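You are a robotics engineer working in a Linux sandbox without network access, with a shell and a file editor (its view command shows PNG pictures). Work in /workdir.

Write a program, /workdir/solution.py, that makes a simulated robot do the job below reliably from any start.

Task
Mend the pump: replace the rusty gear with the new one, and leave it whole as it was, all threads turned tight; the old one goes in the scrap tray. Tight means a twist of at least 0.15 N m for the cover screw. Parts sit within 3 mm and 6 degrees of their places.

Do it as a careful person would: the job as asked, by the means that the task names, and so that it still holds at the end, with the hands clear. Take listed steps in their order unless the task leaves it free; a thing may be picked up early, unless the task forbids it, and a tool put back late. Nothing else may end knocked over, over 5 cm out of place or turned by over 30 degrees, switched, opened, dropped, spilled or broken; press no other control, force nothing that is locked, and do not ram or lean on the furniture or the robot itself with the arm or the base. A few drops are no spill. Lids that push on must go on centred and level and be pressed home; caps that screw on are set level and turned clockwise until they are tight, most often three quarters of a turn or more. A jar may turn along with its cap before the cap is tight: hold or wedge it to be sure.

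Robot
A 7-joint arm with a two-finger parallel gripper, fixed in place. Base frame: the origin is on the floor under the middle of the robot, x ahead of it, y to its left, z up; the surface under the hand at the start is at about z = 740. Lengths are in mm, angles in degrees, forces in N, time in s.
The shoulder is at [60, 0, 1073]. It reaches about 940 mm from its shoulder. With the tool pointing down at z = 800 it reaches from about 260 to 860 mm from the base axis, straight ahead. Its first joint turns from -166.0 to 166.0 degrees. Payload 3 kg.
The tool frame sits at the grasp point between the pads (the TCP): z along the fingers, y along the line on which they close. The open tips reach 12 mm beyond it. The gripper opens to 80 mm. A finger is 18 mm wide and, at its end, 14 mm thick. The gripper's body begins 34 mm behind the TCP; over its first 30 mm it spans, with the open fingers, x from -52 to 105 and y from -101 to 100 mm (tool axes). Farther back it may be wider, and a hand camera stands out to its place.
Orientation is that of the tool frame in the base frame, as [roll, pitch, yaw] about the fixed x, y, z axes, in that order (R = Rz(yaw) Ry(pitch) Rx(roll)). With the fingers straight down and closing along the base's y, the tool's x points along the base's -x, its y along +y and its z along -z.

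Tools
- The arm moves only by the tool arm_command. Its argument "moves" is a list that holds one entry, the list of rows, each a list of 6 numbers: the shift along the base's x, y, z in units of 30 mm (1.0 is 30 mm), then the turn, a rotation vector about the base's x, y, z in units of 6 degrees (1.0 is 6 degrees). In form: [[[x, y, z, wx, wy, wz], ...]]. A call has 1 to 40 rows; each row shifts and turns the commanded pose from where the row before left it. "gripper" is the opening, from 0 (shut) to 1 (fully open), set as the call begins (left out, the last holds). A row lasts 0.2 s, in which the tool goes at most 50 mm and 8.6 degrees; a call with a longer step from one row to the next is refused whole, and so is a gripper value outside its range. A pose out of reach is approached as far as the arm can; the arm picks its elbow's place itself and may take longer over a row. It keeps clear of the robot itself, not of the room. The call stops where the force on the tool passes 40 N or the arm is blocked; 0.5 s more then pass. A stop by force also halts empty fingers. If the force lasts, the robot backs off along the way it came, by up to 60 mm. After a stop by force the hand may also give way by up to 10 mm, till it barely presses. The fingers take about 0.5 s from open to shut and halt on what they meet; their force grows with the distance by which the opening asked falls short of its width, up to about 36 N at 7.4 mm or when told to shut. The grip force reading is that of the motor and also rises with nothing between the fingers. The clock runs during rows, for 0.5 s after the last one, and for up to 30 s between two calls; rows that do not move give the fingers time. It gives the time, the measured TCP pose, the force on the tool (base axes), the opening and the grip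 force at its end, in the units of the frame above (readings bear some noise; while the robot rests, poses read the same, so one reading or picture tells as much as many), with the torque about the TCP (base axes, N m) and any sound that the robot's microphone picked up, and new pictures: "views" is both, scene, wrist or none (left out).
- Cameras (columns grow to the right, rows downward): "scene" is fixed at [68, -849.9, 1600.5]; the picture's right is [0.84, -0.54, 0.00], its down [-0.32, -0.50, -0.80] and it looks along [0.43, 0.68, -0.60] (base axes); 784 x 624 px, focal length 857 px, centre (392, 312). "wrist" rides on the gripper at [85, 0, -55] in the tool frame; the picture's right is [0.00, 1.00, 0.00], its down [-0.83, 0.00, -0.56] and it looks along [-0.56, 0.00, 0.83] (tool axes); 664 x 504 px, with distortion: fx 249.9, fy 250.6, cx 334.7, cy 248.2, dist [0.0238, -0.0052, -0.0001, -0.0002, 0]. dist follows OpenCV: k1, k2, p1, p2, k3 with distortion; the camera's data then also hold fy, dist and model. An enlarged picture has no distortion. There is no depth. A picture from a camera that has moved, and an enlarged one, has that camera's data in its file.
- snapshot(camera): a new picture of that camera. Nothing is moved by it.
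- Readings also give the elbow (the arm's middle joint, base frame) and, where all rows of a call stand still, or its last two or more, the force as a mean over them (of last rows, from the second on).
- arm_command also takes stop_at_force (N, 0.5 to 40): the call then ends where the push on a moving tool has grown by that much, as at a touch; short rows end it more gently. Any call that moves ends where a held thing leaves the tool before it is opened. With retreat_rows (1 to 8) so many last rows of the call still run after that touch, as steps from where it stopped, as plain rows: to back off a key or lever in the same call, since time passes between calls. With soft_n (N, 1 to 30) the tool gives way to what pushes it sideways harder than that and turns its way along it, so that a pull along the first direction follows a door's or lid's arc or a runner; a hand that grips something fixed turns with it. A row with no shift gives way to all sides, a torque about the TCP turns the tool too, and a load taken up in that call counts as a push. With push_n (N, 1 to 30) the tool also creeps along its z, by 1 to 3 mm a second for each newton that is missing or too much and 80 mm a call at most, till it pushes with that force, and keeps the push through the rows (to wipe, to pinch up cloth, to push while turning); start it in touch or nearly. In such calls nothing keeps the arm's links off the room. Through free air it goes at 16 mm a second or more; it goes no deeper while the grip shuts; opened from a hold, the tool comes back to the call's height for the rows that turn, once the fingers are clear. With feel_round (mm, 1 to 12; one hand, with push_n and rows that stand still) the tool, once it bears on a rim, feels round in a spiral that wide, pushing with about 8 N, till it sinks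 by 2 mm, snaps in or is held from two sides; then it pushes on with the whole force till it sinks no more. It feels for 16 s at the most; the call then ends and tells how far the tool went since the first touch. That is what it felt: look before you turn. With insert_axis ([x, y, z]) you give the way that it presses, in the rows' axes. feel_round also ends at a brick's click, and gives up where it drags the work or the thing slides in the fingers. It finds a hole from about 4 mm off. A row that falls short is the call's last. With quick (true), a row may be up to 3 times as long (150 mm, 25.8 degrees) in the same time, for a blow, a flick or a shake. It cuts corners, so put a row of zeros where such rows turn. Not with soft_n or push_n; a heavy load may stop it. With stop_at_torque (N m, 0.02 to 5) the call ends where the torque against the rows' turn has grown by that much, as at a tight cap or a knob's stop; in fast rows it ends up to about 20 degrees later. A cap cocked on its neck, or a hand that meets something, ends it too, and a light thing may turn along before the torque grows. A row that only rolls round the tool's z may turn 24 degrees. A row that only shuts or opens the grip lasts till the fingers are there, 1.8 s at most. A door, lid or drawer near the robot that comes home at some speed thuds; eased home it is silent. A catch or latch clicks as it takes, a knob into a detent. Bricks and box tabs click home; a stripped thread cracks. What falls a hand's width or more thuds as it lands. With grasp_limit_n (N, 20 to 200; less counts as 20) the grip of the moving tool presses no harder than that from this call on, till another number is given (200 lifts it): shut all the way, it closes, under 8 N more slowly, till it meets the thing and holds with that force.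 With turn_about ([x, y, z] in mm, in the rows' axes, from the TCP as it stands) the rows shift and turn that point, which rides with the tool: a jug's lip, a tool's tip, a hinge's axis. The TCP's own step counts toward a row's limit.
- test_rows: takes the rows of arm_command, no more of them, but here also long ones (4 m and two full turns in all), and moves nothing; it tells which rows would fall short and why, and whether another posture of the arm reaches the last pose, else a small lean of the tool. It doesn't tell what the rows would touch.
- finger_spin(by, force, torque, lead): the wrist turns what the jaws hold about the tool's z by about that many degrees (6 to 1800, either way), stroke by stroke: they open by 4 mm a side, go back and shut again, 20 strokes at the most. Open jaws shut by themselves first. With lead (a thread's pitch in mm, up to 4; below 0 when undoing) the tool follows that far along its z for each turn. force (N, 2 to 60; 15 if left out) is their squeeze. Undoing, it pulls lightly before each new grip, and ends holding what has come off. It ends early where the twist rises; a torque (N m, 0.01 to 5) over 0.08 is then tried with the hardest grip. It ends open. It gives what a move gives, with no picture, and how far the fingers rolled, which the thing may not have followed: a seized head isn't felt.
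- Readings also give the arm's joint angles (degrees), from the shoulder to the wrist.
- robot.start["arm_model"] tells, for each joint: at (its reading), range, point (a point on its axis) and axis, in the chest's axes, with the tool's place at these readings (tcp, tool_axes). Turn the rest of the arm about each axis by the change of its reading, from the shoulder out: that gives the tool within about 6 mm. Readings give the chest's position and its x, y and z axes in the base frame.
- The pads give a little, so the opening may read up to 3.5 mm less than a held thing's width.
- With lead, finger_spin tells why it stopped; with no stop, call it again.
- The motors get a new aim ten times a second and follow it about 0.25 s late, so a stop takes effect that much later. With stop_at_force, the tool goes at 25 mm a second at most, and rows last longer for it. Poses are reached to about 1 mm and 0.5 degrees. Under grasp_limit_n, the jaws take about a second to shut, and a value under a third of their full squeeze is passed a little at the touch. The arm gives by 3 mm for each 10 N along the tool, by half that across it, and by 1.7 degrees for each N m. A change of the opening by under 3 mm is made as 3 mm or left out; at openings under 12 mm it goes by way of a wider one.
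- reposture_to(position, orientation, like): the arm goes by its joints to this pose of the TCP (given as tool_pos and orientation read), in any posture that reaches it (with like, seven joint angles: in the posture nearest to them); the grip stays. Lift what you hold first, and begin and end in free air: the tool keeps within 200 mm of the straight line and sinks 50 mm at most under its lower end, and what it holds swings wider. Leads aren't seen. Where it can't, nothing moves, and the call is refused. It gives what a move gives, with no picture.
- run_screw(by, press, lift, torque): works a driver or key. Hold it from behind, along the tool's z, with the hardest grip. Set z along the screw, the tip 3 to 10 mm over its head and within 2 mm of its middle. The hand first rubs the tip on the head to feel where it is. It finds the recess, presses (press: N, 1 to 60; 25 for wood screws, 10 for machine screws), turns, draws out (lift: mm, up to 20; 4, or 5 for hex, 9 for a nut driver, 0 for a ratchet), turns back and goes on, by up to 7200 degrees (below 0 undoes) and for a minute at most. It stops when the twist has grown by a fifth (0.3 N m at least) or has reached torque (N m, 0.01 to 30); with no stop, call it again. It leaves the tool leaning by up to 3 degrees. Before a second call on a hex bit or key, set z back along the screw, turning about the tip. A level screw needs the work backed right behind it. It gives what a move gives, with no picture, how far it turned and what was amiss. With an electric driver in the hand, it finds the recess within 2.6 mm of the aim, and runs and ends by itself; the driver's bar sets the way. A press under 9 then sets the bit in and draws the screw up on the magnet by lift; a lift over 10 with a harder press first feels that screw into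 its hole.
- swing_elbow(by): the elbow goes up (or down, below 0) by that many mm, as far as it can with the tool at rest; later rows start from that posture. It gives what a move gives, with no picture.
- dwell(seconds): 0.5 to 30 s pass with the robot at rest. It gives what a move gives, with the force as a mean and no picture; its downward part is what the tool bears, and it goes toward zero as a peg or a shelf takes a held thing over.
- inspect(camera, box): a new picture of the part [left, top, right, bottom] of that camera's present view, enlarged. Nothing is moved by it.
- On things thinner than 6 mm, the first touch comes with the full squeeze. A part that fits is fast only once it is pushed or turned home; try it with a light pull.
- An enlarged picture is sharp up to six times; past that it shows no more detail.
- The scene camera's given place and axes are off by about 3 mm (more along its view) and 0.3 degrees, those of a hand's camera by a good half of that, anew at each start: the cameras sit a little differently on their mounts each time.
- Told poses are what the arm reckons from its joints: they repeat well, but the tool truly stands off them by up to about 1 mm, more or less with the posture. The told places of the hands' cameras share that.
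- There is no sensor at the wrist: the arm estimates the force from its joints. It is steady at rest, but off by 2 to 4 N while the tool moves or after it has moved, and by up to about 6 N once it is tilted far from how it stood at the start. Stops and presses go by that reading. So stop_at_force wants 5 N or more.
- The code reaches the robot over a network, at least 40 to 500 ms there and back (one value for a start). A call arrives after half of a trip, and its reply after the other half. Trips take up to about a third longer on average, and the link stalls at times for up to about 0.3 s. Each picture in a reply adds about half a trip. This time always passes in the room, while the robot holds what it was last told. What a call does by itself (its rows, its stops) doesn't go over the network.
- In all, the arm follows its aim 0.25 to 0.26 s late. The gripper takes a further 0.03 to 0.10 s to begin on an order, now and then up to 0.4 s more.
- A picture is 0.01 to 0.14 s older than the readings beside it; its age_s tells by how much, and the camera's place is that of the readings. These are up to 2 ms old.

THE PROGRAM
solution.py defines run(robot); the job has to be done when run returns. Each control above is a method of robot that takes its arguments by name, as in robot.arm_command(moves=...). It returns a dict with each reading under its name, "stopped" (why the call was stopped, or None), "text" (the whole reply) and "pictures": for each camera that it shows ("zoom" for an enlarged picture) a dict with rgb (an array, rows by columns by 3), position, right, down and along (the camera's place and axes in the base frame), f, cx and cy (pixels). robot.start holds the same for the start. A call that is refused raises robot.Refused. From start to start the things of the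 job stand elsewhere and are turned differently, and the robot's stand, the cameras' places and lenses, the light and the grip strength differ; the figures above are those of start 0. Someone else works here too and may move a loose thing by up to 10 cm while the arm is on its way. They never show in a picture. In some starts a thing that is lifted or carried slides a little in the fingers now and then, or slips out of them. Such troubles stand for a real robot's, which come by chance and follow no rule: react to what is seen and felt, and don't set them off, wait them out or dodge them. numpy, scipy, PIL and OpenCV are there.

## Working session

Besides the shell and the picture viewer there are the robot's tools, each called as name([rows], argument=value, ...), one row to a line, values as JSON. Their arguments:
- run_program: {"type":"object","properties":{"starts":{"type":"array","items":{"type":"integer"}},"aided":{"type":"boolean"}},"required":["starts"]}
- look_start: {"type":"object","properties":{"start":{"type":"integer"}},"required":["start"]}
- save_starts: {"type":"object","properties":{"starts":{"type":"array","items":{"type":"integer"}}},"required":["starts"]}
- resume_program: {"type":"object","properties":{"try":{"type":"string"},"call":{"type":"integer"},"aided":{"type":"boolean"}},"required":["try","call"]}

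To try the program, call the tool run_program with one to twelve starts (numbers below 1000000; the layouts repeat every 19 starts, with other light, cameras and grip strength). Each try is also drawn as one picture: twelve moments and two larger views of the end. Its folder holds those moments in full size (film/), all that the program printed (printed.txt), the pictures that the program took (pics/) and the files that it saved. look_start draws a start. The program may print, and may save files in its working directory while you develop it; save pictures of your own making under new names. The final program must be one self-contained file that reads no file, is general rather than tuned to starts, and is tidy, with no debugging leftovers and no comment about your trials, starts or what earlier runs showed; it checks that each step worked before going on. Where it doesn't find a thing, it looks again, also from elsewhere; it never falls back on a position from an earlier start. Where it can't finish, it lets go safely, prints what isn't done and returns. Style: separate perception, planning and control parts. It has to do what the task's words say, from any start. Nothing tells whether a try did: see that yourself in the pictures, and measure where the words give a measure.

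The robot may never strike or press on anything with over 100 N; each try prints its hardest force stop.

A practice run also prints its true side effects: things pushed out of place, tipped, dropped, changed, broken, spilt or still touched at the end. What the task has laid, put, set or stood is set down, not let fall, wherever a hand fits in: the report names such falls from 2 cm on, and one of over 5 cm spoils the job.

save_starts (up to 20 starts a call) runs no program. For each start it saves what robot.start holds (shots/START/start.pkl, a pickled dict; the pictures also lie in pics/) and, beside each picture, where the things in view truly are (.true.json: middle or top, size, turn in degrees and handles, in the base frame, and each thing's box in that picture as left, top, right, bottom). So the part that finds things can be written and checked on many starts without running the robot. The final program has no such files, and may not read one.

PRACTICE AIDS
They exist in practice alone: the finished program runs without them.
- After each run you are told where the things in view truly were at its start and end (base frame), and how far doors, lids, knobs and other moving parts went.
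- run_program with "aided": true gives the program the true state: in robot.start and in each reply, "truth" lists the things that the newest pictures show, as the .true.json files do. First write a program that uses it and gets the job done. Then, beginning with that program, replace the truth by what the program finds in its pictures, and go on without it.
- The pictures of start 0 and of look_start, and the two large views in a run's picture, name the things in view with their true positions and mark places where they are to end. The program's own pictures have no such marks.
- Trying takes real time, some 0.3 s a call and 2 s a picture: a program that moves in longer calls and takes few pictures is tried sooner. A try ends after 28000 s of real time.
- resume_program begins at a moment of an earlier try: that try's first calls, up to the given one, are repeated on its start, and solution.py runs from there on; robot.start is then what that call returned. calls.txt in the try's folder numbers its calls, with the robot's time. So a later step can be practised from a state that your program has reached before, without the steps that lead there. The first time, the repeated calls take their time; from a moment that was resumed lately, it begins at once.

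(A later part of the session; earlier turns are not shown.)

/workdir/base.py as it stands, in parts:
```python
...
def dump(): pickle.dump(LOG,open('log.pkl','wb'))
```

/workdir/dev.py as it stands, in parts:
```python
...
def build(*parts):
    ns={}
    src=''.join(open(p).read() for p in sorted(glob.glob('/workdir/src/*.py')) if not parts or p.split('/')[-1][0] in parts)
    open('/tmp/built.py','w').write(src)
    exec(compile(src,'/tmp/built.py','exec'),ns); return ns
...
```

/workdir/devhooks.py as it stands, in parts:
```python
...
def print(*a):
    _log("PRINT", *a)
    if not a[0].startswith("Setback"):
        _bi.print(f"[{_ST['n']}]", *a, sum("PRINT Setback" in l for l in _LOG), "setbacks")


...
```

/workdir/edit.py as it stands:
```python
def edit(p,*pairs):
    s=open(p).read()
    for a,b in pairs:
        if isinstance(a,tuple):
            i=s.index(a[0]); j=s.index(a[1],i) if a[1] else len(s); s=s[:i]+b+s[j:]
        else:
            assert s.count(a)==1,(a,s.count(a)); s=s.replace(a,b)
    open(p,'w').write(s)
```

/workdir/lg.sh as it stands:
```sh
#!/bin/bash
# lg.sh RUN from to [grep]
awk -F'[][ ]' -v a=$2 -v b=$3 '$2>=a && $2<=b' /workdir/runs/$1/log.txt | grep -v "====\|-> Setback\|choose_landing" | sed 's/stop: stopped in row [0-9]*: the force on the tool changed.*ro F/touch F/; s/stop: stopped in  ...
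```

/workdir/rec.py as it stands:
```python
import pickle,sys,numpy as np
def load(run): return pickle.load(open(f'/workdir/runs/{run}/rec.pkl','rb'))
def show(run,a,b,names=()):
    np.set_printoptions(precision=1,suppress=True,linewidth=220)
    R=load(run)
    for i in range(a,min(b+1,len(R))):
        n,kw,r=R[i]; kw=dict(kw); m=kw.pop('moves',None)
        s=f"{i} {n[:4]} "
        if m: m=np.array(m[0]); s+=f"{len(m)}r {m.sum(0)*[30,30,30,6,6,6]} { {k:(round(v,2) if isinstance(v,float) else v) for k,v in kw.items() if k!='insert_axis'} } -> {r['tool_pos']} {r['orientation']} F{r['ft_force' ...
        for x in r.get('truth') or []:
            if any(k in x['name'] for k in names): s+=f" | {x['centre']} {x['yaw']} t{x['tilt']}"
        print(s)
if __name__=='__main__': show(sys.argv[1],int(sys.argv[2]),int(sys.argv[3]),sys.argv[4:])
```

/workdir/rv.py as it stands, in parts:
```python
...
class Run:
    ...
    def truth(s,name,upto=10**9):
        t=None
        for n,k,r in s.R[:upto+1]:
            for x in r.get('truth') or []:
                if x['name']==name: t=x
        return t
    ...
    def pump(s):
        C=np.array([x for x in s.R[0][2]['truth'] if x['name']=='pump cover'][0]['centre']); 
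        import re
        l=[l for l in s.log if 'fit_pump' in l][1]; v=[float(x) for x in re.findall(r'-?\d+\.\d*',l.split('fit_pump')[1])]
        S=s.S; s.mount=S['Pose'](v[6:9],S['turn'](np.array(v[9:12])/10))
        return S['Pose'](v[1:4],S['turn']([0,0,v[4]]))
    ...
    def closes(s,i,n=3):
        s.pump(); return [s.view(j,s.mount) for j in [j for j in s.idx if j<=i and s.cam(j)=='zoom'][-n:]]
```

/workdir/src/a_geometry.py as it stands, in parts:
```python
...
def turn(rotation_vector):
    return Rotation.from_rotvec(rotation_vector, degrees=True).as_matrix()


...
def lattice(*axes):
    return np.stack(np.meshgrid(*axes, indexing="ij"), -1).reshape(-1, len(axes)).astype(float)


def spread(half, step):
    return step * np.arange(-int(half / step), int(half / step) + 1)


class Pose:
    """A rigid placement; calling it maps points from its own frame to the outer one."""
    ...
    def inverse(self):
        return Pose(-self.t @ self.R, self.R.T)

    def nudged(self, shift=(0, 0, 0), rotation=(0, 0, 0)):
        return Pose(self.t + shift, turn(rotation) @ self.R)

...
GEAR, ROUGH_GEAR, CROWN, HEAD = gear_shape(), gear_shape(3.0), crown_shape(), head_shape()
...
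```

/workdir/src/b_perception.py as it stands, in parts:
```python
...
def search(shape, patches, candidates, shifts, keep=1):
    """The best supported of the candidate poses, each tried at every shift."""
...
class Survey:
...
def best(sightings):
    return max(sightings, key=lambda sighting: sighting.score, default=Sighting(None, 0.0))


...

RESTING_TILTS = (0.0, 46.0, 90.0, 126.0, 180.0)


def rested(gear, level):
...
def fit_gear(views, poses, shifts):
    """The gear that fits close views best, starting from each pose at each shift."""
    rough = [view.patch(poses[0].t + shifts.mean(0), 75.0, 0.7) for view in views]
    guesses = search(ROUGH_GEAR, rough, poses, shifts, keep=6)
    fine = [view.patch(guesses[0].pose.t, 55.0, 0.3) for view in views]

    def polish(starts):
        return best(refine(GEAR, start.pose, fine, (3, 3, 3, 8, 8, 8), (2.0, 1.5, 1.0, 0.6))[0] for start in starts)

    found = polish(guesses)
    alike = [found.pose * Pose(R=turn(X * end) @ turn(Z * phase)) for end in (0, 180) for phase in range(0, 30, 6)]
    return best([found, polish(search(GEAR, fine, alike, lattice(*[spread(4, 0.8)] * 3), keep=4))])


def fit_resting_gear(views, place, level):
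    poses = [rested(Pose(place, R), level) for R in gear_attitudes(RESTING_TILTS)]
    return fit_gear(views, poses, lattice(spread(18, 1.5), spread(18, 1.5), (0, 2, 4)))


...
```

run_program(starts=[82,83,84,85,86,87,88,89], aided=true)

```text
start 82: the program ran to its end; ended at 868 s after 347 calls; force stops 0; side effects: none; picture: runs/025_start82/film.png
truly, at the start (base frame, mm): drive gear middle [349.0, 582.0, 795.0], turned -45.0 degrees; new gear middle [432.0, 421.0, 764.0], turned -54.0 degrees; pump cover middle [359.0, 571.0, 800.0], turned -45.0 degrees; cover screw middle [318.0, 585.0, 801.0], turned -45.0 degrees; cover screw middle [345.0, 612.0, 801.0], turned -45.0 degrees; cover screw middle [373.0, 530.0, 801.0], turned -45.0 degrees; cover screw middle [400.0, 557.0, 801.0], turned -45.0 degrees; pump scrap top [501.0, 331.0, 744.0], turned -45.0 degrees; yellow hex key middle [69.0, 791.0, 805.0], turned -45.0 degrees
truly, at the end (base frame, mm): drive gear middle [349.0, 582.0, 795.0], turned -43.0 degrees; pump cover middle [359.0, 572.0, 800.0], turned -46.0 degrees; cover screw middle [318.0, 585.0, 806.0], turned 88.0 degrees; cover screw middle [345.0, 612.0, 806.0], turned 64.0 degrees; cover screw middle [373.0, 530.0, 806.0], turned -131.0 degrees; cover screw middle [400.0, 557.0, 806.0], turned -32.0 degrees; rusty gear middle [508.0, 295.0, 761.0], turned 58.0 degrees; pump scrap top [501.0, 331.0, 744.0], turned -45.0 degrees; leaflet middle [591.0, 689.0, 873.0], turned -43.0 degrees; scrap tray middle [501.0, 331.0, 752.0], turned -45.0 degrees; yellow hex key middle [69.0, 791.0, 805.0], turned -45.0 degrees; die spring middle [313.0, 893.0, 765.0], turned -39.0 degrees
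[347] The pump is mended. 2 setbacks

start 83: the program ran to its end; ended at 3398 s after 956 calls; force stops 0; side effects: pump screw on the floor; pump screw on the floor; picture: runs/025_start83/film.png
truly, at the start (base frame, mm): drive gear middle [455.0, 547.0, 795.0], turned -45.0 degrees; new gear middle [631.0, 531.0, 764.0], turned 10.0 degrees; pump cover middle [465.0, 536.0, 800.0], turned -45.0 degrees; cover screw middle [424.0, 550.0, 801.0], turned -45.0 degrees; cover screw middle [451.0, 577.0, 801.0], turned -45.0 degrees; cover screw middle [479.0, 495.0, 801.0], turned -45.0 degrees; cover screw middle [506.0, 522.0, 801.0], turned -45.0 degrees; pump scrap top [569.0, 382.0, 744.0], turned 115.0 degrees; yellow hex key middle [175.0, 755.0, 805.0], turned -45.0 degrees; scrap tray middle [569.0, 382.0, 752.0], turned 115.0 degrees
truly, at the end (base frame, mm): drive gear middle [455.0, 546.0, 795.0], turned -31.0 degrees; new gear middle [476.0, 525.0, 782.0], turned 16.0 degrees; pump cover middle [333.0, 523.0, 750.0], turned -44.0 degrees; cover screw middle [408.0, 451.0, 745.0], turned -111.0 degrees; cover screw middle [5.0, 183.0, 51.0], turned 123.0 degrees; rusty gear middle [570.0, 382.0, 768.0], turned -31.0 degrees; pump scrap top [569.0, 382.0, 744.0], turned 116.0 degrees; yellow hex key middle [175.0, 755.0, 805.0], turned -45.0 degrees; scrap tray middle [569.0, 382.0, 752.0], turned 116.0 degrees; die spring middle [419.0, 858.0, 765.0], turned -39.0 degrees
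[956] Not done: putting the cover on; tightening the screws 18 setbacks

start 84: the program ran to its end; ended at 3031 s after 936 calls; force stops 0; side effects: pump screw on the floor; picture: runs/025_start84/film.png
truly, at the start (base frame, mm): drive gear middle [490.0, 582.0, 795.0], turned -45.0 degrees; new gear middle [526.0, 651.0, 764.0], turned -19.0 degrees; pump cover middle [501.0, 571.0, 800.0], turned -45.0 degrees; cover screw middle [460.0, 585.0, 801.0], turned -45.0 degrees; cover screw middle [486.0, 612.0, 801.0], turned -45.0 degrees; cover screw middle [515.0, 530.0, 801.0], turned -45.0 degrees; cover screw middle [542.0, 557.0, 801.0], turned -45.0 degrees; pump scrap top [609.0, 418.0, 744.0], turned 166.0 degrees; scrap tray middle [609.0, 418.0, 752.0], turned 166.0 degrees
truly, at the end (base frame, mm): 
[936] Not done: putting the cover on; tightening the screws 17 setbacks

start 85: the program ran to its end; ended at 949 s after 421 calls; force stops 2, the hardest at 40 N; side effects: none; picture: runs/025_start85/film.png
truly, at the start (base frame, mm): drive gear middle [419.0, 441.0, 795.0], turned -45.0 degrees; new gear middle [719.0, 327.0, 764.0], turned -25.0 degrees; pump cover middle [430.0, 430.0, 800.0], turned -45.0 degrees; cover screw middle [389.0, 444.0, 801.0], turned -45.0 degrees; cover screw middle [416.0, 471.0, 801.0], turned -45.0 degrees; cover screw middle [444.0, 389.0, 801.0], turned -45.0 degrees; cover screw middle [471.0, 416.0, 801.0], turned -45.0 degrees; pump scrap top [571.0, 189.0, 744.0], turned -45.0 degrees; scrap tray middle [571.0, 189.0, 752.0], turned -45.0 degrees
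truly, at the end (base frame, mm): drive gear middle [419.0, 440.0, 795.0], turned -47.0 degrees; pump cover middle [430.0, 430.0, 800.0], turned -45.0 degrees; cover screw middle [389.0, 444.0, 806.0], turned 70.0 degrees; cover screw middle [416.0, 471.0, 806.0], turned 60.0 degrees; cover screw middle [444.0, 389.0, 806.0], turned -108.0 degrees; cover screw middle [471.0, 416.0, 806.0], turned -166.0 degrees; rusty gear middle [575.0, 193.0, 764.0], turned -32.0 degrees; pump scrap top [571.0, 190.0, 744.0], turned -45.0 degrees; leaflet middle [649.0, 637.0, 873.0], turned -33.0 degrees; scrap tray middle [571.0, 190.0, 752.0], turned -45.0 degrees; yellow hex key middle [140.0, 649.0, 805.0], turned -45.0 degrees; die spring middle [384.0, 752.0, 765.0], turned -39.0 degrees
[421] The pump is mended. 3 setbacks

start 86: the program ran to its end; ended at 1191 s after 561 calls; force stops 1, the hardest at 40 N; side effects: none; picture: runs/025_start86/film.png
truly, at the start (base frame, mm): drive gear middle [384.0, 617.0, 795.0], turned -45.0 degrees; new gear middle [331.0, 520.0, 764.0], turned -131.0 degrees; pump cover middle [395.0, 607.0, 800.0], turned -45.0 degrees; cover screw middle [354.0, 621.0, 801.0], turned -45.0 degrees; cover screw middle [380.0, 648.0, 801.0], turned -45.0 degrees; cover screw middle [409.0, 566.0, 801.0], turned -45.0 degrees; cover screw middle [436.0, 593.0, 801.0], turned -45.0 degrees; pump scrap top [529.0, 443.0, 744.0], turned -137.0 degrees; scrap tray middle [529.0, 443.0, 752.0], turned -137.0 degrees
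truly, at the end (base frame, mm): drive gear middle [384.0, 617.0, 795.0], turned -46.0 degrees; new gear middle [405.0, 596.0, 782.0], turned -58.0 degrees; pump cover middle [302.0, 557.0, 756.0], turned -44.0 degrees; cover screw middle [234.0, 573.0, 745.0], turned 52.0 degrees; cover screw middle [214.0, 493.0, 745.0], turned -122.0 degrees; cover screw middle [309.0, 519.0, 745.0], turned -35.0 degrees; cover screw middle [396.0, 491.0, 745.0], turned 176.0 degrees; rusty gear middle [526.0, 439.0, 768.0], turned -90.0 degrees; pump scrap top [529.0, 443.0, 744.0], turned -137.0 degrees; scrap tray middle [529.0, 443.0, 752.0], turned -137.0 degrees; yellow hex key middle [105.0, 826.0, 805.0], turned -45.0 degrees; leaflet middle [607.0, 790.0, 873.0], turned -61.0 degrees; die spring middle [349.0, 928.0, 765.0], turned -39.0 degrees
[561] Not done: putting the cover on; tightening the screws 19 setbacks

start 87: the program ran to its end; ended at 1093 s after 448 calls; force stops 0; side effects: none; picture: runs/025_start87/film.png
truly, at the start (base frame, mm): drive gear middle [278.0, 582.0, 795.0], turned -45.0 degrees; new gear middle [351.0, 655.0, 764.0], turned -37.0 degrees; pump cover middle [288.0, 571.0, 800.0], turned -45.0 degrees; cover screw middle [247.0, 585.0, 801.0], turned -45.0 degrees; cover screw middle [274.0, 612.0, 801.0], turned -45.0 degrees; cover screw middle [303.0, 530.0, 801.0], turned -45.0 degrees; cover screw middle [330.0, 557.0, 801.0], turned -45.0 degrees; pump scrap top [386.0, 410.0, 744.0], turned 176.0 degrees; scrap tray middle [386.0, 410.0, 752.0], turned 176.0 degrees
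truly, at the end (base frame, mm): drive gear middle [278.0, 582.0, 795.0], turned -45.0 degrees; new gear middle [299.0, 561.0, 782.0], turned 30.0 degrees; pump cover middle [173.0, 562.0, 750.0], turned -43.0 degrees; cover screw middle [131.0, 575.0, 756.0], turned 73.0 degrees; cover screw middle [158.0, 603.0, 756.0], turned 49.0 degrees; cover screw middle [188.0, 520.0, 756.0], turned -141.0 degrees; cover screw middle [214.0, 549.0, 756.0], turned -128.0 degrees; rusty gear middle [386.0, 410.0, 768.0], turned -31.0 degrees; pump scrap top [386.0, 410.0, 744.0], turned 176.0 degrees; yellow hex key middle [-1.0, 791.0, 805.0], turned -45.0 degrees; scrap tray middle [386.0, 410.0, 752.0], turned 176.0 degrees; die spring middle [243.0, 893.0, 765.0], turned -39.0 degrees
[448] Not done: putting the cover on; tightening the screws 17 setbacks

start 88: the program ran to its end; ended at 658 s after 286 calls; force stops 0; side effects: none; picture: runs/025_start88/film.png
truly, at the start (base frame, mm): drive gear middle [455.0, 547.0, 795.0], turned -45.0 degrees; new gear middle [552.0, 586.0, 764.0], turned -123.0 degrees; pump cover middle [465.0, 536.0, 800.0], turned -45.0 degrees; cover screw middle [424.0, 550.0, 801.0], turned -45.0 degrees; cover screw middle [451.0, 577.0, 801.0], turned -45.0 degrees; cover screw middle [479.0, 495.0, 801.0], turned -45.0 degrees; cover screw middle [506.0, 522.0, 801.0], turned -45.0 degrees; pump scrap top [524.0, 392.0, 744.0], turned 113.0 degrees; scrap tray middle [524.0, 392.0, 752.0], turned 113.0 degrees
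truly, at the end (base frame, mm): drive gear middle [455.0, 546.0, 795.0], turned -45.0 degrees; pump cover middle [465.0, 536.0, 800.0], turned -45.0 degrees; cover screw middle [424.0, 550.0, 806.0], turned 78.0 degrees; cover screw middle [451.0, 577.0, 806.0], turned 54.0 degrees; cover screw middle [479.0, 495.0, 806.0], turned -110.0 degrees; cover screw middle [506.0, 522.0, 806.0], turned -50.0 degrees; rusty gear middle [518.0, 412.0, 761.0], turned 6.0 degrees; pump scrap top [524.0, 392.0, 744.0], turned 113.0 degrees; scrap tray middle [524.0, 392.0, 752.0], turned 113.0 degrees; leaflet middle [736.0, 647.0, 873.0], turned -57.0 degrees; yellow hex key middle [175.0, 755.0, 805.0], turned -45.0 degrees; die spring middle [419.0, 858.0, 765.0], turned -39.0 degrees
[286] The pump is mended. 2 setbacks

start 89: the program ran to its end; ended at 1183 s after 504 calls; force stops 2, the hardest at 40 N; side effects: pump screw on the floor; picture: runs/025_start89/film.png
truly, at the start (base frame, mm): drive gear middle [278.0, 511.0, 795.0], turned -45.0 degrees; new gear middle [455.0, 481.0, 764.0], turned 171.0 degrees; pump cover middle [288.0, 501.0, 800.0], turned -45.0 degrees; cover screw middle [247.0, 515.0, 801.0], turned -45.0 degrees; cover screw middle [274.0, 542.0, 801.0], turned -45.0 degrees; cover screw middle [303.0, 460.0, 801.0], turned -45.0 degrees; cover screw middle [330.0, 486.0, 801.0], turned -45.0 degrees; pump scrap top [430.0, 260.0, 744.0], turned -45.0 degrees; yellow hex key middle [-1.0, 720.0, 805.0], turned -45.0 degrees; die spring middle [243.0, 822.0, 765.0], turned -39.0 degrees
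truly, at the end (base frame, mm): drive gear middle [278.0, 512.0, 795.0], turned -30.0 degrees; new gear middle [299.0, 490.0, 782.0], turned -135.0 degrees; pump cover middle [170.0, 486.0, 750.0], turned -44.0 degrees; cover screw middle [112.0, 401.0, 745.0], turned 119.0 degrees; cover screw middle [141.0, 455.0, 756.0], turned -80.0 degrees; cover screw middle [221.0, 442.0, 745.0], turned -65.0 degrees; cover screw middle [154.0, 331.0, 5.0], turned 44.0 degrees; rusty gear middle [423.0, 262.0, 768.0], turned -29.0 degrees; pump scrap top [430.0, 260.0, 744.0], turned -45.0 degrees; yellow hex key middle [-1.0, 720.0, 805.0], turned -45.0 degrees; die spring middle [243.0, 822.0, 765.0], turned -39.0 degrees; scrap tray middle [430.0, 260.0, 752.0], turned -45.0 degrees
[504] Not done: putting the cover on; tightening the screws 18 setbacks
```

```bash
cd /workdir; for s in 82 83 84 85 86 87 88 89; do echo "== $s"; grep -h "DROP\|left the tool" runs/025_start$s/log.txt | sed 's/new gear P[^;]*; //' | cut -c1-260; grep -h "PRINT Setback" runs/025_start$s/log.txt | sed 's/.*Setback: //' | sort | uniq -c; done
```

```text
== 82
[158 410s] DROP cover from P[-0.1  0.4 22.5] yaw 0.0 tilt 0.1 gap 0.0 -> pump cover P[ 1. -1. 11.] t0; s P[-19.  38.  16.] t0; s P[19. 38. 16.] t0; s P[-19. -40.  16.] t0; s P[ 19. -40.  16.] t0
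[241 602s] DROP rusty gear from P[ -0.3 -15.2  49.9] yaw 12.9 tilt 0.3 gap 0.0 -> pump cover P[-93.  93. -40.] t0; s P[-112.  132.  -34.] t0; s P[-74. 130. -34.] t0; s P[-112.   53.  -34.] t0; s P[-74.  53. -34.] t0; rusty gear P[  1. -18.   3.] t14
      1 the cover slipped out of the fingers.
      1 the rusty gear slipped out of the fingers.
== 83
[167 416s] DROP cover from P[-38.3  31.3  49.3] yaw 0.0 tilt 0.2 gap 0.0 -> pump cover P[-155.   11.  -40.] t179; s P[-92.  44. -45.] t82; s P[ -60.   88. -785.] t82; s P[-299.  -65. -774.] t180; s P[-571.   79. -739.] t83; rusty gear P[ -0. -14.  -8.] t0
[206 496s] DROP rusty gear from P[  0.2 -15.7  12.4] yaw 14.2 tilt 1.3 gap 0.0 -> pump cover P[-155.   11.  -40.] t179; s P[-92.  44. -45.] t82; rusty gear P[ -0. -14.  -8.] t0
     16 the cover does not go into its place.
      1 the cover slipped out of the fingers.
      1 the rusty gear slipped out of the fingers.
== 84
[188 400s] DROP rusty gear from P[ -0.5 -15.4  19.8] yaw 14.8 tilt 1.1 gap 0.0 -> pump cover P[-102.   86.  -40.] t0; s P[-121.  125.  -34.] t0; s P[-84. 125. -34.] t0; s P[-121.   47.  -34.] t0; s P[-83.  47. -34.] t0; rusty gear P[ -1. -13.  -8.] t0
[255 520s] DROP cover from P[-50.   41.9  39.2] yaw -0.0 tilt 0.3 gap 0.0 -> pump cover P[-119.   32.  -33.] t169; s P[-447.  -51. -785.] t82; s P[-146.   66.  -33.] t176; s P[-121.   -5.  -45.] t85; s P[-117. -204.  -45.] t83
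     15 the cover does not go into its place.
      1 the cover slipped out of the fingers.
      1 the rusty gear slipped out of the fingers.
== 85
[174 394s] DROP cover from P[ 0.1  0.7 19.8] yaw 0.1 tilt 0.1 gap 0.0 -> pump cover P[ 1. -0. 10.] t0; s P[-18.  39.  16.] t0; s P[21. 38. 16.] t0; s P[-18. -39.  16.] t0; s P[ 20. -39.  16.] t0
[267 580s] DROP rusty gear from P[ -0.6 -14.9  49.4] yaw 13.9 tilt 0.8 gap 0.0 -> pump cover P[-102.   85.  -40.] t0; s P[-120.  123.  -34.] t0; s P[-83. 123. -34.] t0; s P[-120.   45.  -34.] t0; s P[-82.  45. -34.] t0; rusty gear P[  3. -16.   6.] t39
      1 the cover slipped out of the fingers.
      1 the rusty gear is not to be seen.
      1 the rusty gear slipped out of the fingers.
== 86
[157 375s] DROP cover from P[-13.6  11.5  48.6] yaw -0.0 tilt 0.3 gap 0.0 -> pump cover P[-99.  29. -35.] t167; s P[-136.   88.  -46.] t82; s P[-207.   46.  -46.] t83; s P[-121.   -3.  -46.] t83; s P[-105.  -81.  -46.] t83; rusty gear P[  1. -16.  -9.] t0
[269 608s] DROP rusty gear from P[  0.3 -14.8  49.4] yaw 14.3 tilt 0.5 gap 0.0 -> pump cover P[-99.  29. -35.] t167; s P[-136.   88.  -46.] t82; s P[-207.   46.  -46.] t83; s P[-121.   -3.  -46.] t83; s P[-105.  -81.  -46.] t83; rusty gear P[  1. -16.  -9.] t0
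     16 something is in the way.
      1 the cover is not to be seen.
      1 the cover slipped out of the fingers.
      1 the rusty gear slipped out of the fingers.
== 87
[196 507s] DROP rusty gear from P[  0.4 -14.4  19.8] yaw 14.9 tilt 0.7 gap 0.0 -> pump cover P[-102.   84.  -41.] t0; s P[-120.  123.  -35.] t0; s P[-82. 122. -35.] t0; s P[-121.   45.  -35.] t0; s P[-82.  45. -35.] t0; rusty gear P[  0. -17.  -9.] t0
[265 662s] DROP cover from P[-89.   75.6 -30.1] yaw -0.4 tilt 0.5 gap 0.0 -> pump cover P[-88.  73. -41.] t0; s P[-109.  112.  -35.] t0; s P[-70. 113. -35.] t0; s P[-107.   33.  -35.] t0; s P[-68.  35. -35.] t0; rusty gear P[ -45. -185.  -23.] t0
     15 something is in the way.
      1 the cover slipped out of the fingers.
      1 the rusty gear slipped out of the fingers.
== 88
[189 446s] DROP rusty gear from P[ -0.9 -15.8  19.5] yaw 14.7 tilt 0.5 gap 0.0 -> pump cover P[-101.   88.  -41.] t0; s P[-120.  125.  -35.] t0; s P[-82. 125. -35.] t0; s P[-121.   48.  -35.] t0; s P[-82.  48. -35.] t0; rusty gear P[  2. -13.   4.] t31
[256 593s] DROP cover from P[-2.2  0.9 49.1] yaw -0.4 tilt 0.2 gap 0.0 -> pump cover P[0. 1. 9.] t0; s P[-19.  40.  15.] t0; s P[19. 40. 15.] t0; s P[-19. -37.  15.] t0; s P[ 19. -38.  15.] t0; rusty gear P[ -50. -124.  -30.] t90
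      1 the cover slipped out of the fingers.
      1 the rusty gear slipped out of the fingers.
== 89
[187 434s] DROP rusty gear from P[  0.5 -14.7  33.6] yaw 14.7 tilt 1.0 gap 0.0 -> pump cover P[-102.   83.  -41.] t0; s P[-121.  124.  -35.] t0; s P[-83. 123. -35.] t0; s P[-121.   46.  -35.] t0; s P[-83.  45. -35.] t0; rusty gear P[  0. -17.   2.] t13
[256 579s] DROP cover from P[-54.2  45.4  20.9] yaw -0.2 tilt 0.7 gap 0.0 -> pump cover P[-105.   42.  -32.] t169; s P[-195.   54.  -46.] t83; s P[-134.   73.  -34.] t169; s P[-90.   6. -45.] t85; s P[-215.  -26. -786.] t82; rusty gear P[ -73. -265.  -23.] t0
     14 something is in the way.
      1 the arm was held up on its way.
      1 the cover does not go into its place.
      1 the cover slipped out of the fingers.
      1 the rusty gear slipped out of the fingers.
```

```bash
cd /workdir; ./lg.sh 025_start85 267 345 "" 130 | head -40; for s in 83 84 86 89 87; do echo == $s; grep -h "fit_cover" runs/025_start$s/log.txt | head -8 | cut -c1-90; done; grep -h fit_heads runs/02[1-5]*/log.txt | python -c "
import sys,re
v=[float(x) for l in sys.stdin for x in re.findall(r'/(-?\d+\.\d*)',l)]
v.sort(); print(len(v),v[:10],v[len(v)//2])"; grep -h fit_cover runs/02[1-4]*/log.txt | awk '{print $4}' | sort -n | tr '\n' ' ' | cut -c1-400; ls -l --time-style=full-iso runs/025*/log.txt | awk '{print $7,$9}'
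```

```text
[267] DROP rusty gear from P[ -0.6 -14.9 49.4] yaw 13.9 tilt 0.8 gap 0.0 -> new gear P[ 133. -278. -26.] t0; pump cover P[-102. 85
[267] PRINT Setback: the rusty gear slipped out of the fingers.
[275] fit_idler 0.10 P[ 2.9 -13.7 12.5] yaw 5.7 tilt 1.3 
[275] fit_propped_gear 0.25 P[ 0.9 -14.9 6.8] yaw 64.3 tilt 31.6 
[299] fit_idler 0.07 P[ 1.8 -13.1 5.1] yaw -0.1 tilt 1.5 
[299] fit_propped_gear 0.30 P[ 0.4 -15.8 4.8] yaw 61.8 tilt 42.2 
[305] fit_idler 0.06 P[ 1.4 -13.3 5.7] yaw 20.5 tilt 1.7 
[305] fit_propped_gear 0.15 P[-0.3 32.5 -1. ] yaw -133.2 tilt 90.1 
[311] fit_resting_gear 0.10 P[ 13.8 -54. -29.5] yaw -70.8 tilt 125.3 
[311] fit_propped_gear 0.17 P[ 7.8 -55.3 -10.7] yaw 108.0 tilt 59.5 
[317] fit_resting_gear 0.13 P[ 16.3 70.9 -23.9] yaw -165.3 tilt 124.9 
[317] fit_propped_gear 0.14 P[ -0.1 67.4 -38.5] yaw -124.9 tilt 118.5 
[335] PRINT Setback: the rusty gear is not to be seen.
[343] fit_idler 0.08 P[ 1.5 -12.3 11.6] yaw 1.1 tilt 1.2 
[343] fit_propped_gear 0.48 P[ 0.1 -15.6 4.5] yaw 33.6 tilt 38.9 
[343] find_gear rusty gear | true@343 P[ 2.8 -16. 5.9] yaw -36.0 tilt 39 
== 83
[44 91s] fit_cover 0.86 P[-0.1 -0.1  0. ] yaw 0.0 tilt 0.1 
[175 430s] fit_cover 0.04 P[-55.   33.   51.3] yaw 3.0 tilt 0.6 
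[190 465s] fit_cover 0.48 P[-155.1   10.   -49.5] yaw 34.0 tilt 0.8 
[266 622s] fit_cover 0.50 P[-155.    10.   -49.4] yaw 34.0 tilt 0.9 
[308 785s] fit_cover 0.49 P[-104.1   79.9  -43.4] yaw -2.7 tilt 7.9 
[355 952s] fit_cover 0.50 P[-104.1   80.5  -43.8] yaw -1.3 tilt 7.6 
[396 1150s] fit_cover 0.49 P[-103.    80.8  -43.5] yaw 4.7 tilt 7.5 
[439 1318s] fit_cover 0.49 P[-104.4   82.3  -43.7] yaw -0.3 tilt 7.4 
== 84
[44 72s] fit_cover 0.85 P[ 0.1 -0.1 -0.1] yaw 0.0 tilt 0.4 
[175 378s] fit_cover 0.86 P[-101.6   85.   -50.1] yaw -0.0 tilt 0.2 
[246 504s] fit_cover 0.84 P[-101.6   84.8  -50.3] yaw -0.0 tilt 0.2 
[263 531s] fit_cover 0.04 P[-39.6  26.2  51.8] yaw -3.0 tilt 2.2 
[278 562s] fit_cover 0.29 P[-118.    32.   -47.5] yaw 13.5 tilt 3.6 
[284 573s] fit_cover 0.04 P[ 173.3 -181.8    6.7] yaw 67.6 tilt 1.1 
[299 605s] fit_cover 0.46 P[-119.8   29.9  -43.4] yaw 13.4 tilt 10.8 
[343 761s] fit_cover 0.50 P[-103.3   67.2  -49.6] yaw -1.5 tilt 1.0 
== 86
[44 79s] fit_cover 0.87 P[-0.  -0.1 -0.1] yaw -0.0 tilt 0.1 
[165 387s] fit_cover 0.05 P[-16.6  23.3  45.6] yaw 0.7 tilt 3.0 
[180 419s] fit_cover 0.22 P[-98.9  32.5 -51.4] yaw 1.5 tilt 1.3 
[186 430s] fit_cover 0.37 P[  0.1   0.1 -20.6] yaw 0.1 tilt 0.3 
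[201 463s] fit_cover 0.24 P[-102.8   30.5  -45.7] yaw 1.4 tilt 4.8 
[207 474s] fit_cover 0.38 P[ -0.2  -0.  -20. ] yaw 0.1 tilt 0.2 
[222 509s] fit_cover 0.03 P[153.6 -63.7  -5.7] yaw -34.6 tilt 2.1 
[239 545s] fit_cover 0.06 P[-21.8  20.4  53.6] yaw -3.7 tilt 1.9 
== 89
[44 82s] fit_cover 0.87 P[ 0.2 -0.1  0.1] yaw 0.0 tilt 0.2 
[173 408s] fit_cover 0.73 P[-101.8   84.6  -49.9] yaw -0.2 tilt 0.8 
[246 560s] fit_cover 0.73 P[-101.6   84.4  -50.2] yaw -0.2 tilt 1.0 
[264 591s] fit_cover 0.04 P[-52.5  50.7  30.1] yaw 2.7 tilt 1.4 
[279 624s] fit_cover 0.28 P[-104.4   44.3  -44.9] yaw 16.6 tilt 5.9 
[285 636s] fit_cover 0.24 P[ -68.8 -306.8  -48.6] yaw -89.9 tilt 0.5 
[300 672s] fit_cover 0.51 P[-105.8   42.1  -40.8] yaw 16.0 tilt 11.1 
[338 864s] fit_cover 0.06 P[-96.1  58.3 -27.4] yaw 1.0 tilt 1.6 
== 87
[44 98s] fit_cover 0.85 P[0.3 0.1 0.1] yaw 0.1 tilt 0.1 
[182 476s] fit_cover 0.81 P[-101.8   86.   -50. ] yaw -0.5 tilt 0.4 
[255 641s] fit_cover 0.81 P[-102.    86.2  -49.6] yaw -0.4 tilt 0.6 
[273 677s] fit_cover 0.06 P[-96.1  76.6 -20. ] yaw -9.2 tilt 1.5 
[288 714s] fit_cover 0.79 P[-88.4  75.1 -49.8] yaw 1.8 tilt 0.2 
[299 736s] fit_cover 0.74 P[-88.4  75.2 -50.1] yaw 2.1 tilt 0.6 
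[310 763s] fit_cover 0.74 P[-88.6  75.2 -49.8] yaw 2.1 tilt 0.4 
[321 789s] fit_cover 0.75 P[-88.5  75.3 -49.8] yaw 2.1 tilt 0.4 
244 [0.72, 0.73, 0.73, 0.74, 0.74, 0.75, 0.76, 0.76, 0.76, 0.77] 0.84
0.09 0.73 0.73 0.73 0.74 0.74 0.75 0.75 0.75 0.75 0.75 0.75 0.75 0.76 0.76 0.76 0.76 0.76 0.76 0.76 0.76 0.77 0.77 0.77 0.77 0.77 0.77 0.78 0.78 0.78 0.78 0.78 0.78 0.79 0.79 0.79 0.79 0.79 0.79 0.79 0.79 0.79 0.79 0.79 0.79 0.79 0.79 0.80 0.80 0.80 0.80 0.80 0.80 0.80 0.80 0.80 0.80 0.80 0.80 0.80 0.80 0.80 0.80 0.80 0.80 0.81 0.81 0.81 0.81 0.81 0.81 0.81 0.81 0.81 0.81 0.81 0.81 0.81 0.81 0.81 
17:51:37.416349866 runs/025_start82/log.txt
19:58:07.165888685 runs/025_start83/log.txt
19:34:33.314935931 runs/025_start84/log.txt
17:53:17.508607106 runs/025_start85/log.txt
17:55:22.147887045 runs/025_start86/log.txt
17:52:59.712113813 runs/025_start87/log.txt
17:46:21.897210675 runs/025_start88/log.txt
18:01:15.125572456 runs/025_start89/log.txt
```

```bash
cd /workdir; export OMP_NUM_THREADS=1 OPENBLAS_NUM_THREADS=1; cat > /tmp/ds.py <<'E'
import rv,dev,glob,pickle,numpy as np,re
S=dev.build()
out=[]
for d in sorted(glob.glob('runs/02[345]_*')):
    run=d[5:]
    log=open(d+'/log.txt').read()
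    if 'fit_propped_gear' not in log: continue
    r=rv.Run(run,S); P=r.pump(); seen={}
    for l in r.log:
        if 'fit_propped_gear' in l:
            i=int(l[1:].split()[0]); sc=float(l.split('fit_propped_gear')[1].split()[0])
            v=r.closes(i)
            # point looked at: nearest point to the optical axes of the zooms
            A=np.zeros((3,3)); b=np.zeros(3)
            for w in v:
                h,wd=w.clear.shape; ray=w.camera.R@np.r_[(np.array([wd/2,h/2])-w.lens[2:])/w.lens[:2],1]; ray/=np.linalg.norm(ray)
                M=np.eye(3)-np.outer(ray,ray); A+=M; b+=M@w.camera.t
            place=np.linalg.solve(A,b)
            for name in('rusty gear','new gear'):
                t=r.truth(name,i)
                if t and np.abs(np.array(t['centre'])-place).max()<18:
                    key=(name,tuple(np.round(np.array(t['centre'])/4)),t['tilt']//6); seen[key]=seen.get(key,0)+1
                    if seen[key]<=3:
                        out.append((run,i,name,place,t,sc)); print(run,i,name,P.inverse()(place).round(),P.inverse()(t['centre']).round(),t['tilt'],sc)
pickle.dump(out,open('/tmp/propped.pkl','wb'))
E
python /tmp/ds.py
```

```text
024_start70 253 new gear [  9. -25.  12.] [ -0. -13.   6.] 39 0.48
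024_start70 298 new gear [  1. -16.  12.] [ -0. -13.   6.] 41 0.41
024_start72 184 rusty gear [ -3. -27.  12.] [  2. -13.   7.] 71 0.57
024_start73 196 rusty gear [ -3. -20.  11.] [  2. -14.   6.] 40 0.52
024_start73 217 rusty gear [ -3. -16.  12.] [  2. -14.   5.] 39 0.56
024_start73 238 rusty gear [ -3. -14.  12.] [  2. -14.   5.] 39 0.53
024_start74 251 rusty gear [ -5. -29.  10.] [  0. -14.   5.] 40 0.49
024_start74 265 rusty gear [  1. -15.  10.] [  0. -14.   5.] 40 0.48
024_start74 316 new gear [  1. -15.  10.] [ -2. -13.   5.] 41 0.47
024_start74 327 new gear [  1. -15.  10.] [ -2. -13.   5.] 41 0.41
024_start74 338 new gear [  0. -15.  10.] [ -2. -13.   5.] 41 0.43
024_start81 187 rusty gear [ -2. -26.  13.] [  2. -13.   5.] 39 0.49
024_start81 202 rusty gear [  0. -15.  13.] [  2. -13.   5.] 39 0.47
025_start82 249 rusty gear [ -2. -20.  13.] [  1. -18.   3.] 14 0.52
025_start85 275 rusty gear [ -3. -21.  11.] [  3. -16.   6.] 39 0.25
025_start85 299 rusty gear [ -1. -37.  11.] [  3. -16.   6.] 39 0.3
025_start85 343 rusty gear [ -3. -20.  11.] [  3. -16.   6.] 39 0.48
025_start88 197 rusty gear [ -2. -16.  12.] [  2. -13.   4.] 31 0.51
025_start89 195 rusty gear [  1. -15.  11.] [  0. -17.   2.] 13 0.49
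```

```bash
cd /workdir; export OMP_NUM_THREADS=1 OPENBLAS_NUM_THREADS=1; cat > /tmp/e.py <<'E'
from edit import edit
edit('src/b_perception.py',
(('    found = polish(guesses)\n','def fit_resting_gear'),'''    def variants(pose, swings):
        """A gear looks much the same end for end, or with its teeth elsewhere."""
        return [pose.nudged(rotation=swing) * Pose(R=turn(X * end) @ turn(Z * phase))
                for swing in swings for end in (0, 180) for phase in range(0, 30, 6)]

    found = polish(guesses)
    if found.score < CLEAR_GEAR:
        swings = lattice(*[spread(8, 8.0)] * 2, [0]) @ found.pose.R.T
        poses = variants(found.pose, swings)
        found = best([found, polish(search(ROUGH_GEAR, rough, poses, lattice(*[spread(4, 1.0)] * 3), keep=6))])
    poses = variants(found.pose, np.zeros((1, 3)))
    return best([found, polish(search(GEAR, fine, poses, lattice(*[spread(4, 0.8)] * 3), keep=4))])


'''),
('RESTING_TILTS = (0.0, 46.0, 90.0, 126.0, 180.0)\n','RESTING_TILTS = (0.0, 46.0, 90.0, 126.0, 180.0)\nCLEAR_GEAR = 0.45    # the score of a gear\'s fit that needs no second search\n'))
E
python /tmp/e.py; cat > /tmp/t.py <<'E'
import rv,dev,pickle,numpy as np,time,sys
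np.set_printoptions(precision=1,suppress=True,linewidth=200)
S=dev.build(); k=int(sys.argv[1]); rng=np.random.default_rng(k)
for run,i,name,place,t,sc in pickle.load(open('/tmp/propped.pkl','rb'))[k::2]:
    r=rv.Run(run,S); P=r.pump(); v=r.closes(i); s=f"{run} {i} t{t['tilt']} was {sc}:"
    for j in range(3):
        p=P((0,-15,12))+np.r_[rng.uniform(-6,6,2),0]; t0=time.time()
        f=S['fit_propped_gear'](v,p); s+=f" | {f.score:.2f} t{f.pose.tilt:.0f} {P.inverse()(f.pose.t)} {time.time()-t0:.0f}s"
    print(s,flush=True)
E
(python /tmp/t.py 0 > /tmp/o0 &  python /tmp/t.py 1 > /tmp/o1; wait); cat /tmp/o0 /tmp/o1 | sort
```

```text
024_start70 253 t39 was 0.48: | 0.48 t141 [  0.3 -14.1   4.4] 14s | 0.48 t39 [  0.3 -14.1   4.4] 11s | 0.47 t141 [  0.3 -14.1   4.4] 11s
024_start70 298 t41 was 0.41: | 0.43 t139 [  0.6 -14.6   4.6] 13s | 0.44 t41 [  0.6 -14.5   4.5] 13s | 0.44 t41 [  0.7 -14.6   4.6] 13s
024_start72 184 t71 was 0.57: | 0.57 t70 [  0.3 -12.5   7.6] 12s | 0.56 t71 [  0.3 -12.5   7.5] 15s | 0.55 t72 [  0.2 -12.7   7.7] 14s
024_start73 196 t40 was 0.52: | 0.52 t39 [ -0.1 -15.6   5. ] 12s | 0.53 t39 [ -0.1 -15.6   4.9] 12s | 0.53 t39 [ -0.1 -15.6   4.9] 16s
024_start73 217 t39 was 0.56: | 0.54 t39 [ -0.5 -15.4   4.9] 14s | 0.55 t39 [ -0.5 -15.4   4.9] 15s | 0.55 t39 [ -0.5 -15.4   4.8] 15s
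024_start73 238 t39 was 0.53: | 0.53 t40 [ -0.5 -15.4   4.7] 14s | 0.53 t40 [ -0.5 -15.4   4.6] 14s | 0.54 t40 [ -0.5 -15.4   4.6] 15s
024_start74 251 t40 was 0.49: | 0.49 t40 [  0.6 -15.3   4.4] 15s | 0.50 t40 [  0.6 -15.3   4.3] 14s | 0.50 t40 [  0.6 -15.2   4.4] 15s
024_start74 265 t40 was 0.48: | 0.48 t40 [  0.3 -15.3   4.7] 14s | 0.48 t39 [  0.4 -15.3   4.7] 14s | 0.47 t41 [  0.3 -15.3   4.7] 15s
024_start74 316 t41 was 0.47: | 0.48 t42 [ -0.3 -15.    4.8] 17s | 0.47 t41 [ -0.4 -15.    5. ] 18s | 0.48 t42 [ -0.3 -15.    4.8] 16s
024_start74 327 t41 was 0.41: | 0.41 t139 [ -0.1 -15.2   4.3] 16s | 0.42 t41 [ -0.3 -15.1   4.6] 17s | 0.41 t40 [ -0.1 -15.3   4. ] 18s
024_start74 338 t41 was 0.43: | 0.43 t40 [ -0.2 -14.9   4.3] 16s | 0.43 t41 [ -0.1 -14.7   4.3] 16s | 0.43 t40 [ -0.2 -14.9   4.5] 14s
024_start81 187 t39 was 0.49: | 0.50 t39 [  0.5 -15.    4.6] 17s | 0.49 t39 [  0.5 -15.    4.6] 12s | 0.49 t39 [  0.6 -15.    4.6] 11s
024_start81 202 t39 was 0.47: | 0.47 t40 [  0.7 -15.2   4.4] 16s | 0.47 t40 [  0.6 -15.1   4.4] 17s | 0.47 t39 [  0.7 -15.2   4.4] 16s
025_start82 249 t14 was 0.52: | 0.52 t15 [  0.4 -15.9   0.7] 14s | 0.53 t14 [  0.7 -15.8   0.7] 17s | 0.53 t14 [  0.7 -15.9   0.6] 17s
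025_start85 275 t39 was 0.25: | 0.50 t38 [  0.3 -15.4   4.6] 19s | 0.50 t39 [  0.1 -15.7   4.7] 19s | 0.50 t39 [  0.1 -15.7   4.7] 21s
025_start85 299 t39 was 0.3: | 0.53 t39 [  0.2 -15.8   4.5] 19s | 0.53 t39 [  0.2 -15.7   4.5] 19s | 0.53 t39 [  0.2 -15.8   4.4] 19s
025_start85 343 t39 was 0.48: | 0.49 t38 [  0.4 -15.8   4.5] 21s | 0.48 t39 [  0.3 -15.7   4.4] 20s | 0.49 t39 [  0.3 -15.7   4.5] 22s
025_start88 197 t31 was 0.51: | 0.51 t31 [  0.3 -14.5   3.8] 17s | 0.51 t31 [  0.4 -14.4   3.6] 18s | 0.51 t31 [  0.3 -14.5   3.8] 20s
025_start89 195 t13 was 0.49: | 0.51 t13 [  0.6 -15.9   0.5] 27s | 0.52 t12 [  0.5 -16.1   0.6] 21s | 0.50 t13 [  0.4 -15.9   0.6] 26s
```

```bash
cd /workdir; cat > /tmp/a.py <<'E'
import glob,pickle,numpy as np,os
np.set_printoptions(precision=0,suppress=True,linewidth=200)
n=0
for f in sorted(glob.glob('runs/0*/rec.pkl')):
    R=pickle.load(open(f,'rb'))
    if not R or not R[0][2].get('truth'): continue
    n+=1; last={}
    log=open(f.replace('rec.pkl','log.txt')).read().split('\n')
    took=[int(l[1:].split()[0]) for l in log if '] take new gear' in l] or [1e9]
    drops=[int(l[1:].split()[0]) for l in log if '] DROP' in l]
    for i,(nm,k,r) in enumerate(R):
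        for x in r.get('truth') or []:
            if x['name'] in('cover screw','pump cover','rusty gear','drive gear','scrap tray'): continue
            if x['name']=='new gear' and i>=took[0]-1: continue
            c=np.array(x.get('centre',x.get('top')))
            if sum(y['name']==x['name'] for y in r['truth'])>1: continue
            if x['name'] in last and np.linalg.norm(c-last[x['name']][1])>8:
                j=last[x['name']][0]; tp=np.array(r.get('tool_pos',[0,0,0]))
                print(f[5:16],x['name'],f'calls {j}->{i} t={r.get("time_s")}',last[x['name']][1],'->',c,'tilt',x.get('tilt'),'tool rel',tp-last[x['name']][1],'drops',drops)
            last[x['name']]=(i,c)
print(n)
E
python /tmp/a.py | head -50
```

```text
023_start70 yellow hex key calls 80->81 t=151.2 [  0. 716. 805.] -> [ -9. 719. 805.] tilt 9 tool rel [ 5. 61. 54.] drops [469, 624]
023_start70 yellow hex key calls 82->83 t=154.0 [ -9. 719. 805.] -> [  2. 720. 805.] tilt 4 tool rel [ 6. 56. 92.] drops [469, 624]
023_start70 yellow hex key calls 122->123 t=225.6 [  5. 717. 806.] -> [ -4. 719. 805.] tilt 4 tool rel [-83.  -0.  95.] drops [469, 624]
023_start70 yellow hex key calls 188->189 t=342.1 [ -1. 715. 805.] -> [ -2. 724. 805.] tilt 5 tool rel [-143.   44.   53.] drops [469, 624]
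023_start70 yellow hex key calls 227->228 t=429.9 [ -2. 724. 805.] -> [  5. 716. 805.] tilt 9 tool rel [-46.   2.  58.] drops [469, 624]
023_start70 yellow hex key calls 229->230 t=433.3 [  6. 716. 806.] -> [ -6. 720. 805.] tilt 5 tool rel [-53.  12.  96.] drops [469, 624]
023_start70 yellow hex key calls 271->272 t=507.5 [ -2. 723. 805.] -> [  5. 728. 805.] tilt 13 tool rel [-73.  37.  54.] drops [469, 624]
023_start70 yellow hex key calls 273->274 t=510.2 [  6. 729. 805.] -> [ -6. 721. 805.] tilt 5 tool rel [-61.  40.  93.] drops [469, 624]
023_start70 yellow hex key calls 642->651 t=None [ -6. 721. 805.] -> [  1. 716. 805.] tilt 5 tool rel [   6. -721. -805.] drops [469, 624]
023_start70 yellow hex key calls 732->733 t=1429.6 [  5. 724. 805.] -> [ -4. 717. 805.] tilt 4 tool rel [14. 35. 93.] drops [469, 624]
023_start70 yellow hex key calls 793->794 t=1550.8 [ -3. 722. 805.] -> [  4. 717. 805.] tilt 7 tool rel [13. -2. 57.] drops [469, 624]
023_start70 yellow hex key calls 795->796 t=1553.5 [  4. 717. 806.] -> [ -6. 719. 805.] tilt 5 tool rel [ 8.  4. 95.] drops [469, 624]
023_start70 leaflet calls 892->893 t=1743.8 [556. 662. 873.] -> [576. 652. 873.] tilt 0 tool rel [-231.   83.    5.] drops [469, 624]
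023_start70 leaflet calls 894->895 t=1747.1 [576. 652. 873.] -> [589. 641. 873.] tilt 0 tool rel [-251.   94.   48.] drops [469, 624]
023_start70 yellow hex key calls 1261->1271 t=2511.1 [  0. 723. 805.] -> [ -9. 725. 805.] tilt 10 tool rel [ 35. -18.  52.] drops [469, 624]
023_start70 yellow hex key calls 1272->1273 t=2513.8 [ -9. 725. 805.] -> [  3. 719. 805.] tilt 5 tool rel [ 34. -20.  92.] drops [469, 624]
023_start70 yellow hex key calls 1300->1301 t=2572.2 [  3. 719. 805.] -> [  0. 727. 805.] tilt 8 tool rel [-56. -21.  53.] drops [469, 624]
023_start70 yellow hex key calls 1302->1303 t=2575.0 [  0. 726. 805.] -> [ -2. 716. 805.] tilt 5 tool rel [-50. -28.  93.] drops [469, 624]
023_start73 new gear calls 217->218 t=474.6 [585. 352. 764.] -> [559. 390. 758.] tilt 126 tool rel [ 0. -1. 68.] drops [183, 341]
023_start74 pump scrap calls 182->183 t=400.0 [499. 279. 744.] -> [503. 262. 744.] tilt None tool rel [-34.  84.  99.] drops [184, 266]
024_start75 pump scrap calls 204->205 t=434.7 [520. 502. 744.] -> [533. 489. 744.] tilt None tool rel [-35.  62.  75.] drops [206, 273]
024_start76 new gear calls 228->229 t=502.2 [559. -94. 764.] -> [525. -58. 757.] tilt 90 tool rel [42. -9. 42.] drops [195, 320]
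024_start79 pump scrap calls 178->179 t=389.4 [529. 280. 744.] -> [545. 267. 744.] tilt None tool rel [-47.  72.  76.] drops [180, 238]
024_start80 pump scrap calls 186->187 t=409.6 [550. 491. 744.] -> [562. 478. 744.] tilt None tool rel [-79. 100. 100.] drops [188, 257]
025_start86 new gear calls 155->156 t=372.5 [331. 520. 764.] -> [325. 472. 757.] tilt 90 tool rel [29. 83. 92.] drops [157, 269]
48
```

```bash
cd /workdir; python rec.py 024_start76 222 231 "new gear" | cut -c1-250; ./lg.sh 024_start76 215 250; python rec.py 023_start73 211 219 "new gear" | cut -c1-250
```

```text
222 arm_ 15r [-0.1  0.7  1.1 -0.   0.1 89.9] {'gripper': 1.0} -> [536.4, -218.7, 910.3] [-179.8, -0.1, 155.2] F[-1.5, -1.9, 0.3] gap 79.9  | [559.0, -94.0, 764.0] 97.0 t0
223 snap  | [559.0, -94.0, 764.0] 97.0 t0
224 arm_ 15r [-0.7 -1.2 -0.4  0.3 -0.1 90. ] {'gripper': 1.0} -> [534.9, -220.5, 910.0] [-179.8, 0.0, -114.6] F[-2.8, -2.0, 0.9] gap 79.9  | [559.0, -94.0, 764.0] 97.0 t0
225 snap  | [559.0, -94.0, 764.0] 97.0 t0
226 arm_ 15r [ 0.8  0.6 -0.1 -0.1  0.2 89.8] {'gripper': 1.0} -> [536.1, -220.1, 910.1] [-180.0, 0.0, -25.2] F[-1.2, 0.5, 0.2] gap 79.9  | [559.0, -94.0, 764.0] 97.0 t0
227 snap  | [559.0, -94.0, 764.0] 97.0 t0
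228 snap  | [559.0, -94.0, 764.0] 97.0 t0
229 arm_ 23r [  65.2  118.  -104.6    0.    -0.  -156. ] {'gripper': 0.72} -> [601.3, -103.1, 805.5] [179.9, 0.1, 178.8] F[-0.3, -0.7, 1.5] gap 57.8  | [525.0, -58.0, 757.0] 44.0 t90
230 insp  | [525.0, -58.0, 757.0] 44.0 t90
231 arm_ 1r [-0.   1.   0.  -0.1  0.1  0. ] {} -> [601.0, -102.1, 805.5] [179.9, 0.1, 178.9] F[-0.1, -0.6, 1.3] gap 57.8  | [525.0, -58.0, 757.0] 44.0 t90
[218] fit_resting_gear 0.62 P[ -5.9 -155. -32.4] yaw 112.7 tilt 89.7 
[218] find_gear rusty gear | true@218 P[ -4.1 -153.9 -32.9] yaw -1.0 tilt 90 
[219] find_tray 0.29 P[ -73.3 -268. -50. ] yaw 89.9 tilt 0.0 
[228] find_tray 0.86 P[ -70. -268.2 -50. ] yaw 90.8 tilt 0.0 
[236] take rusty gear P[ -5.9 -153. -29.4] yaw -1.3 tilt 0.0 width 46 gap 47.5 cost 8.0 
[237] lift True z 769.0 
[239] find_tray 0.55 P[ -67.6 -269.2 -50. ] yaw 89.9 tilt 0.0 
[241] fit_held 0.59 moved [0.5 1. 0.5] turned [0.3 0.6 0. ] 
[243] touch F [-1.0, -0.7, 0.4] gap 47.5
211 snap  | [585.0, 352.0, 764.0] 176.0 t0
212 arm_ 8r [-21.2 125.5   0.6   0.2  -0.2  -3.6] {'gripper': 1.0} -> [586.3, 350.8, 858.9] [179.9, 0.1, -176.1] F[1.3, -0.5, -0.9] gap 80.0  | [585.0, 352.0, 764.0] 176.0 t0
213 insp  | [585.0, 352.0, 764.0] 176.0 t0
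214 arm_ 13r [-0.6 -0.2 -0.8 -0.2  0.  74.8] {'gripper': 1.0} -> [584.9, 350.7, 857.8] [179.8, 0.0, -101.3] F[2.0, -0.7, -0.5] gap 80.0  | [585.0, 352.0, 764.0] 176.0 t0
215 insp  | [585.0, 352.0, 764.0] 176.0 t0
216 arm_ 13r [ 0.8 -0.1  0.3  0.1 -0.2 75. ] {'gripper': 1.0} -> [585.4, 350.7, 857.7] [-179.7, 0.0, -26.7] F[0.7, 0.0, -0.1] gap 80.0  | [585.0, 352.0, 764.0] 176.0 t0
217 insp  | [585.0, 352.0, 764.0] 176.0 t0
218 arm_ 20r [   0.2   -0.2  -26.     0.     0.4 -135.5] {'gripper': 0.33} -> [585.3, 350.7, 831.5] [179.9, 0.0, -161.8] F[0.6, -0.1, -0.8] gap 25.7  | [559.0, 390.0, 758.0] -120.0 t126
219 insp  | [559.0, 390.0, 758.0] -120.0 t126
```

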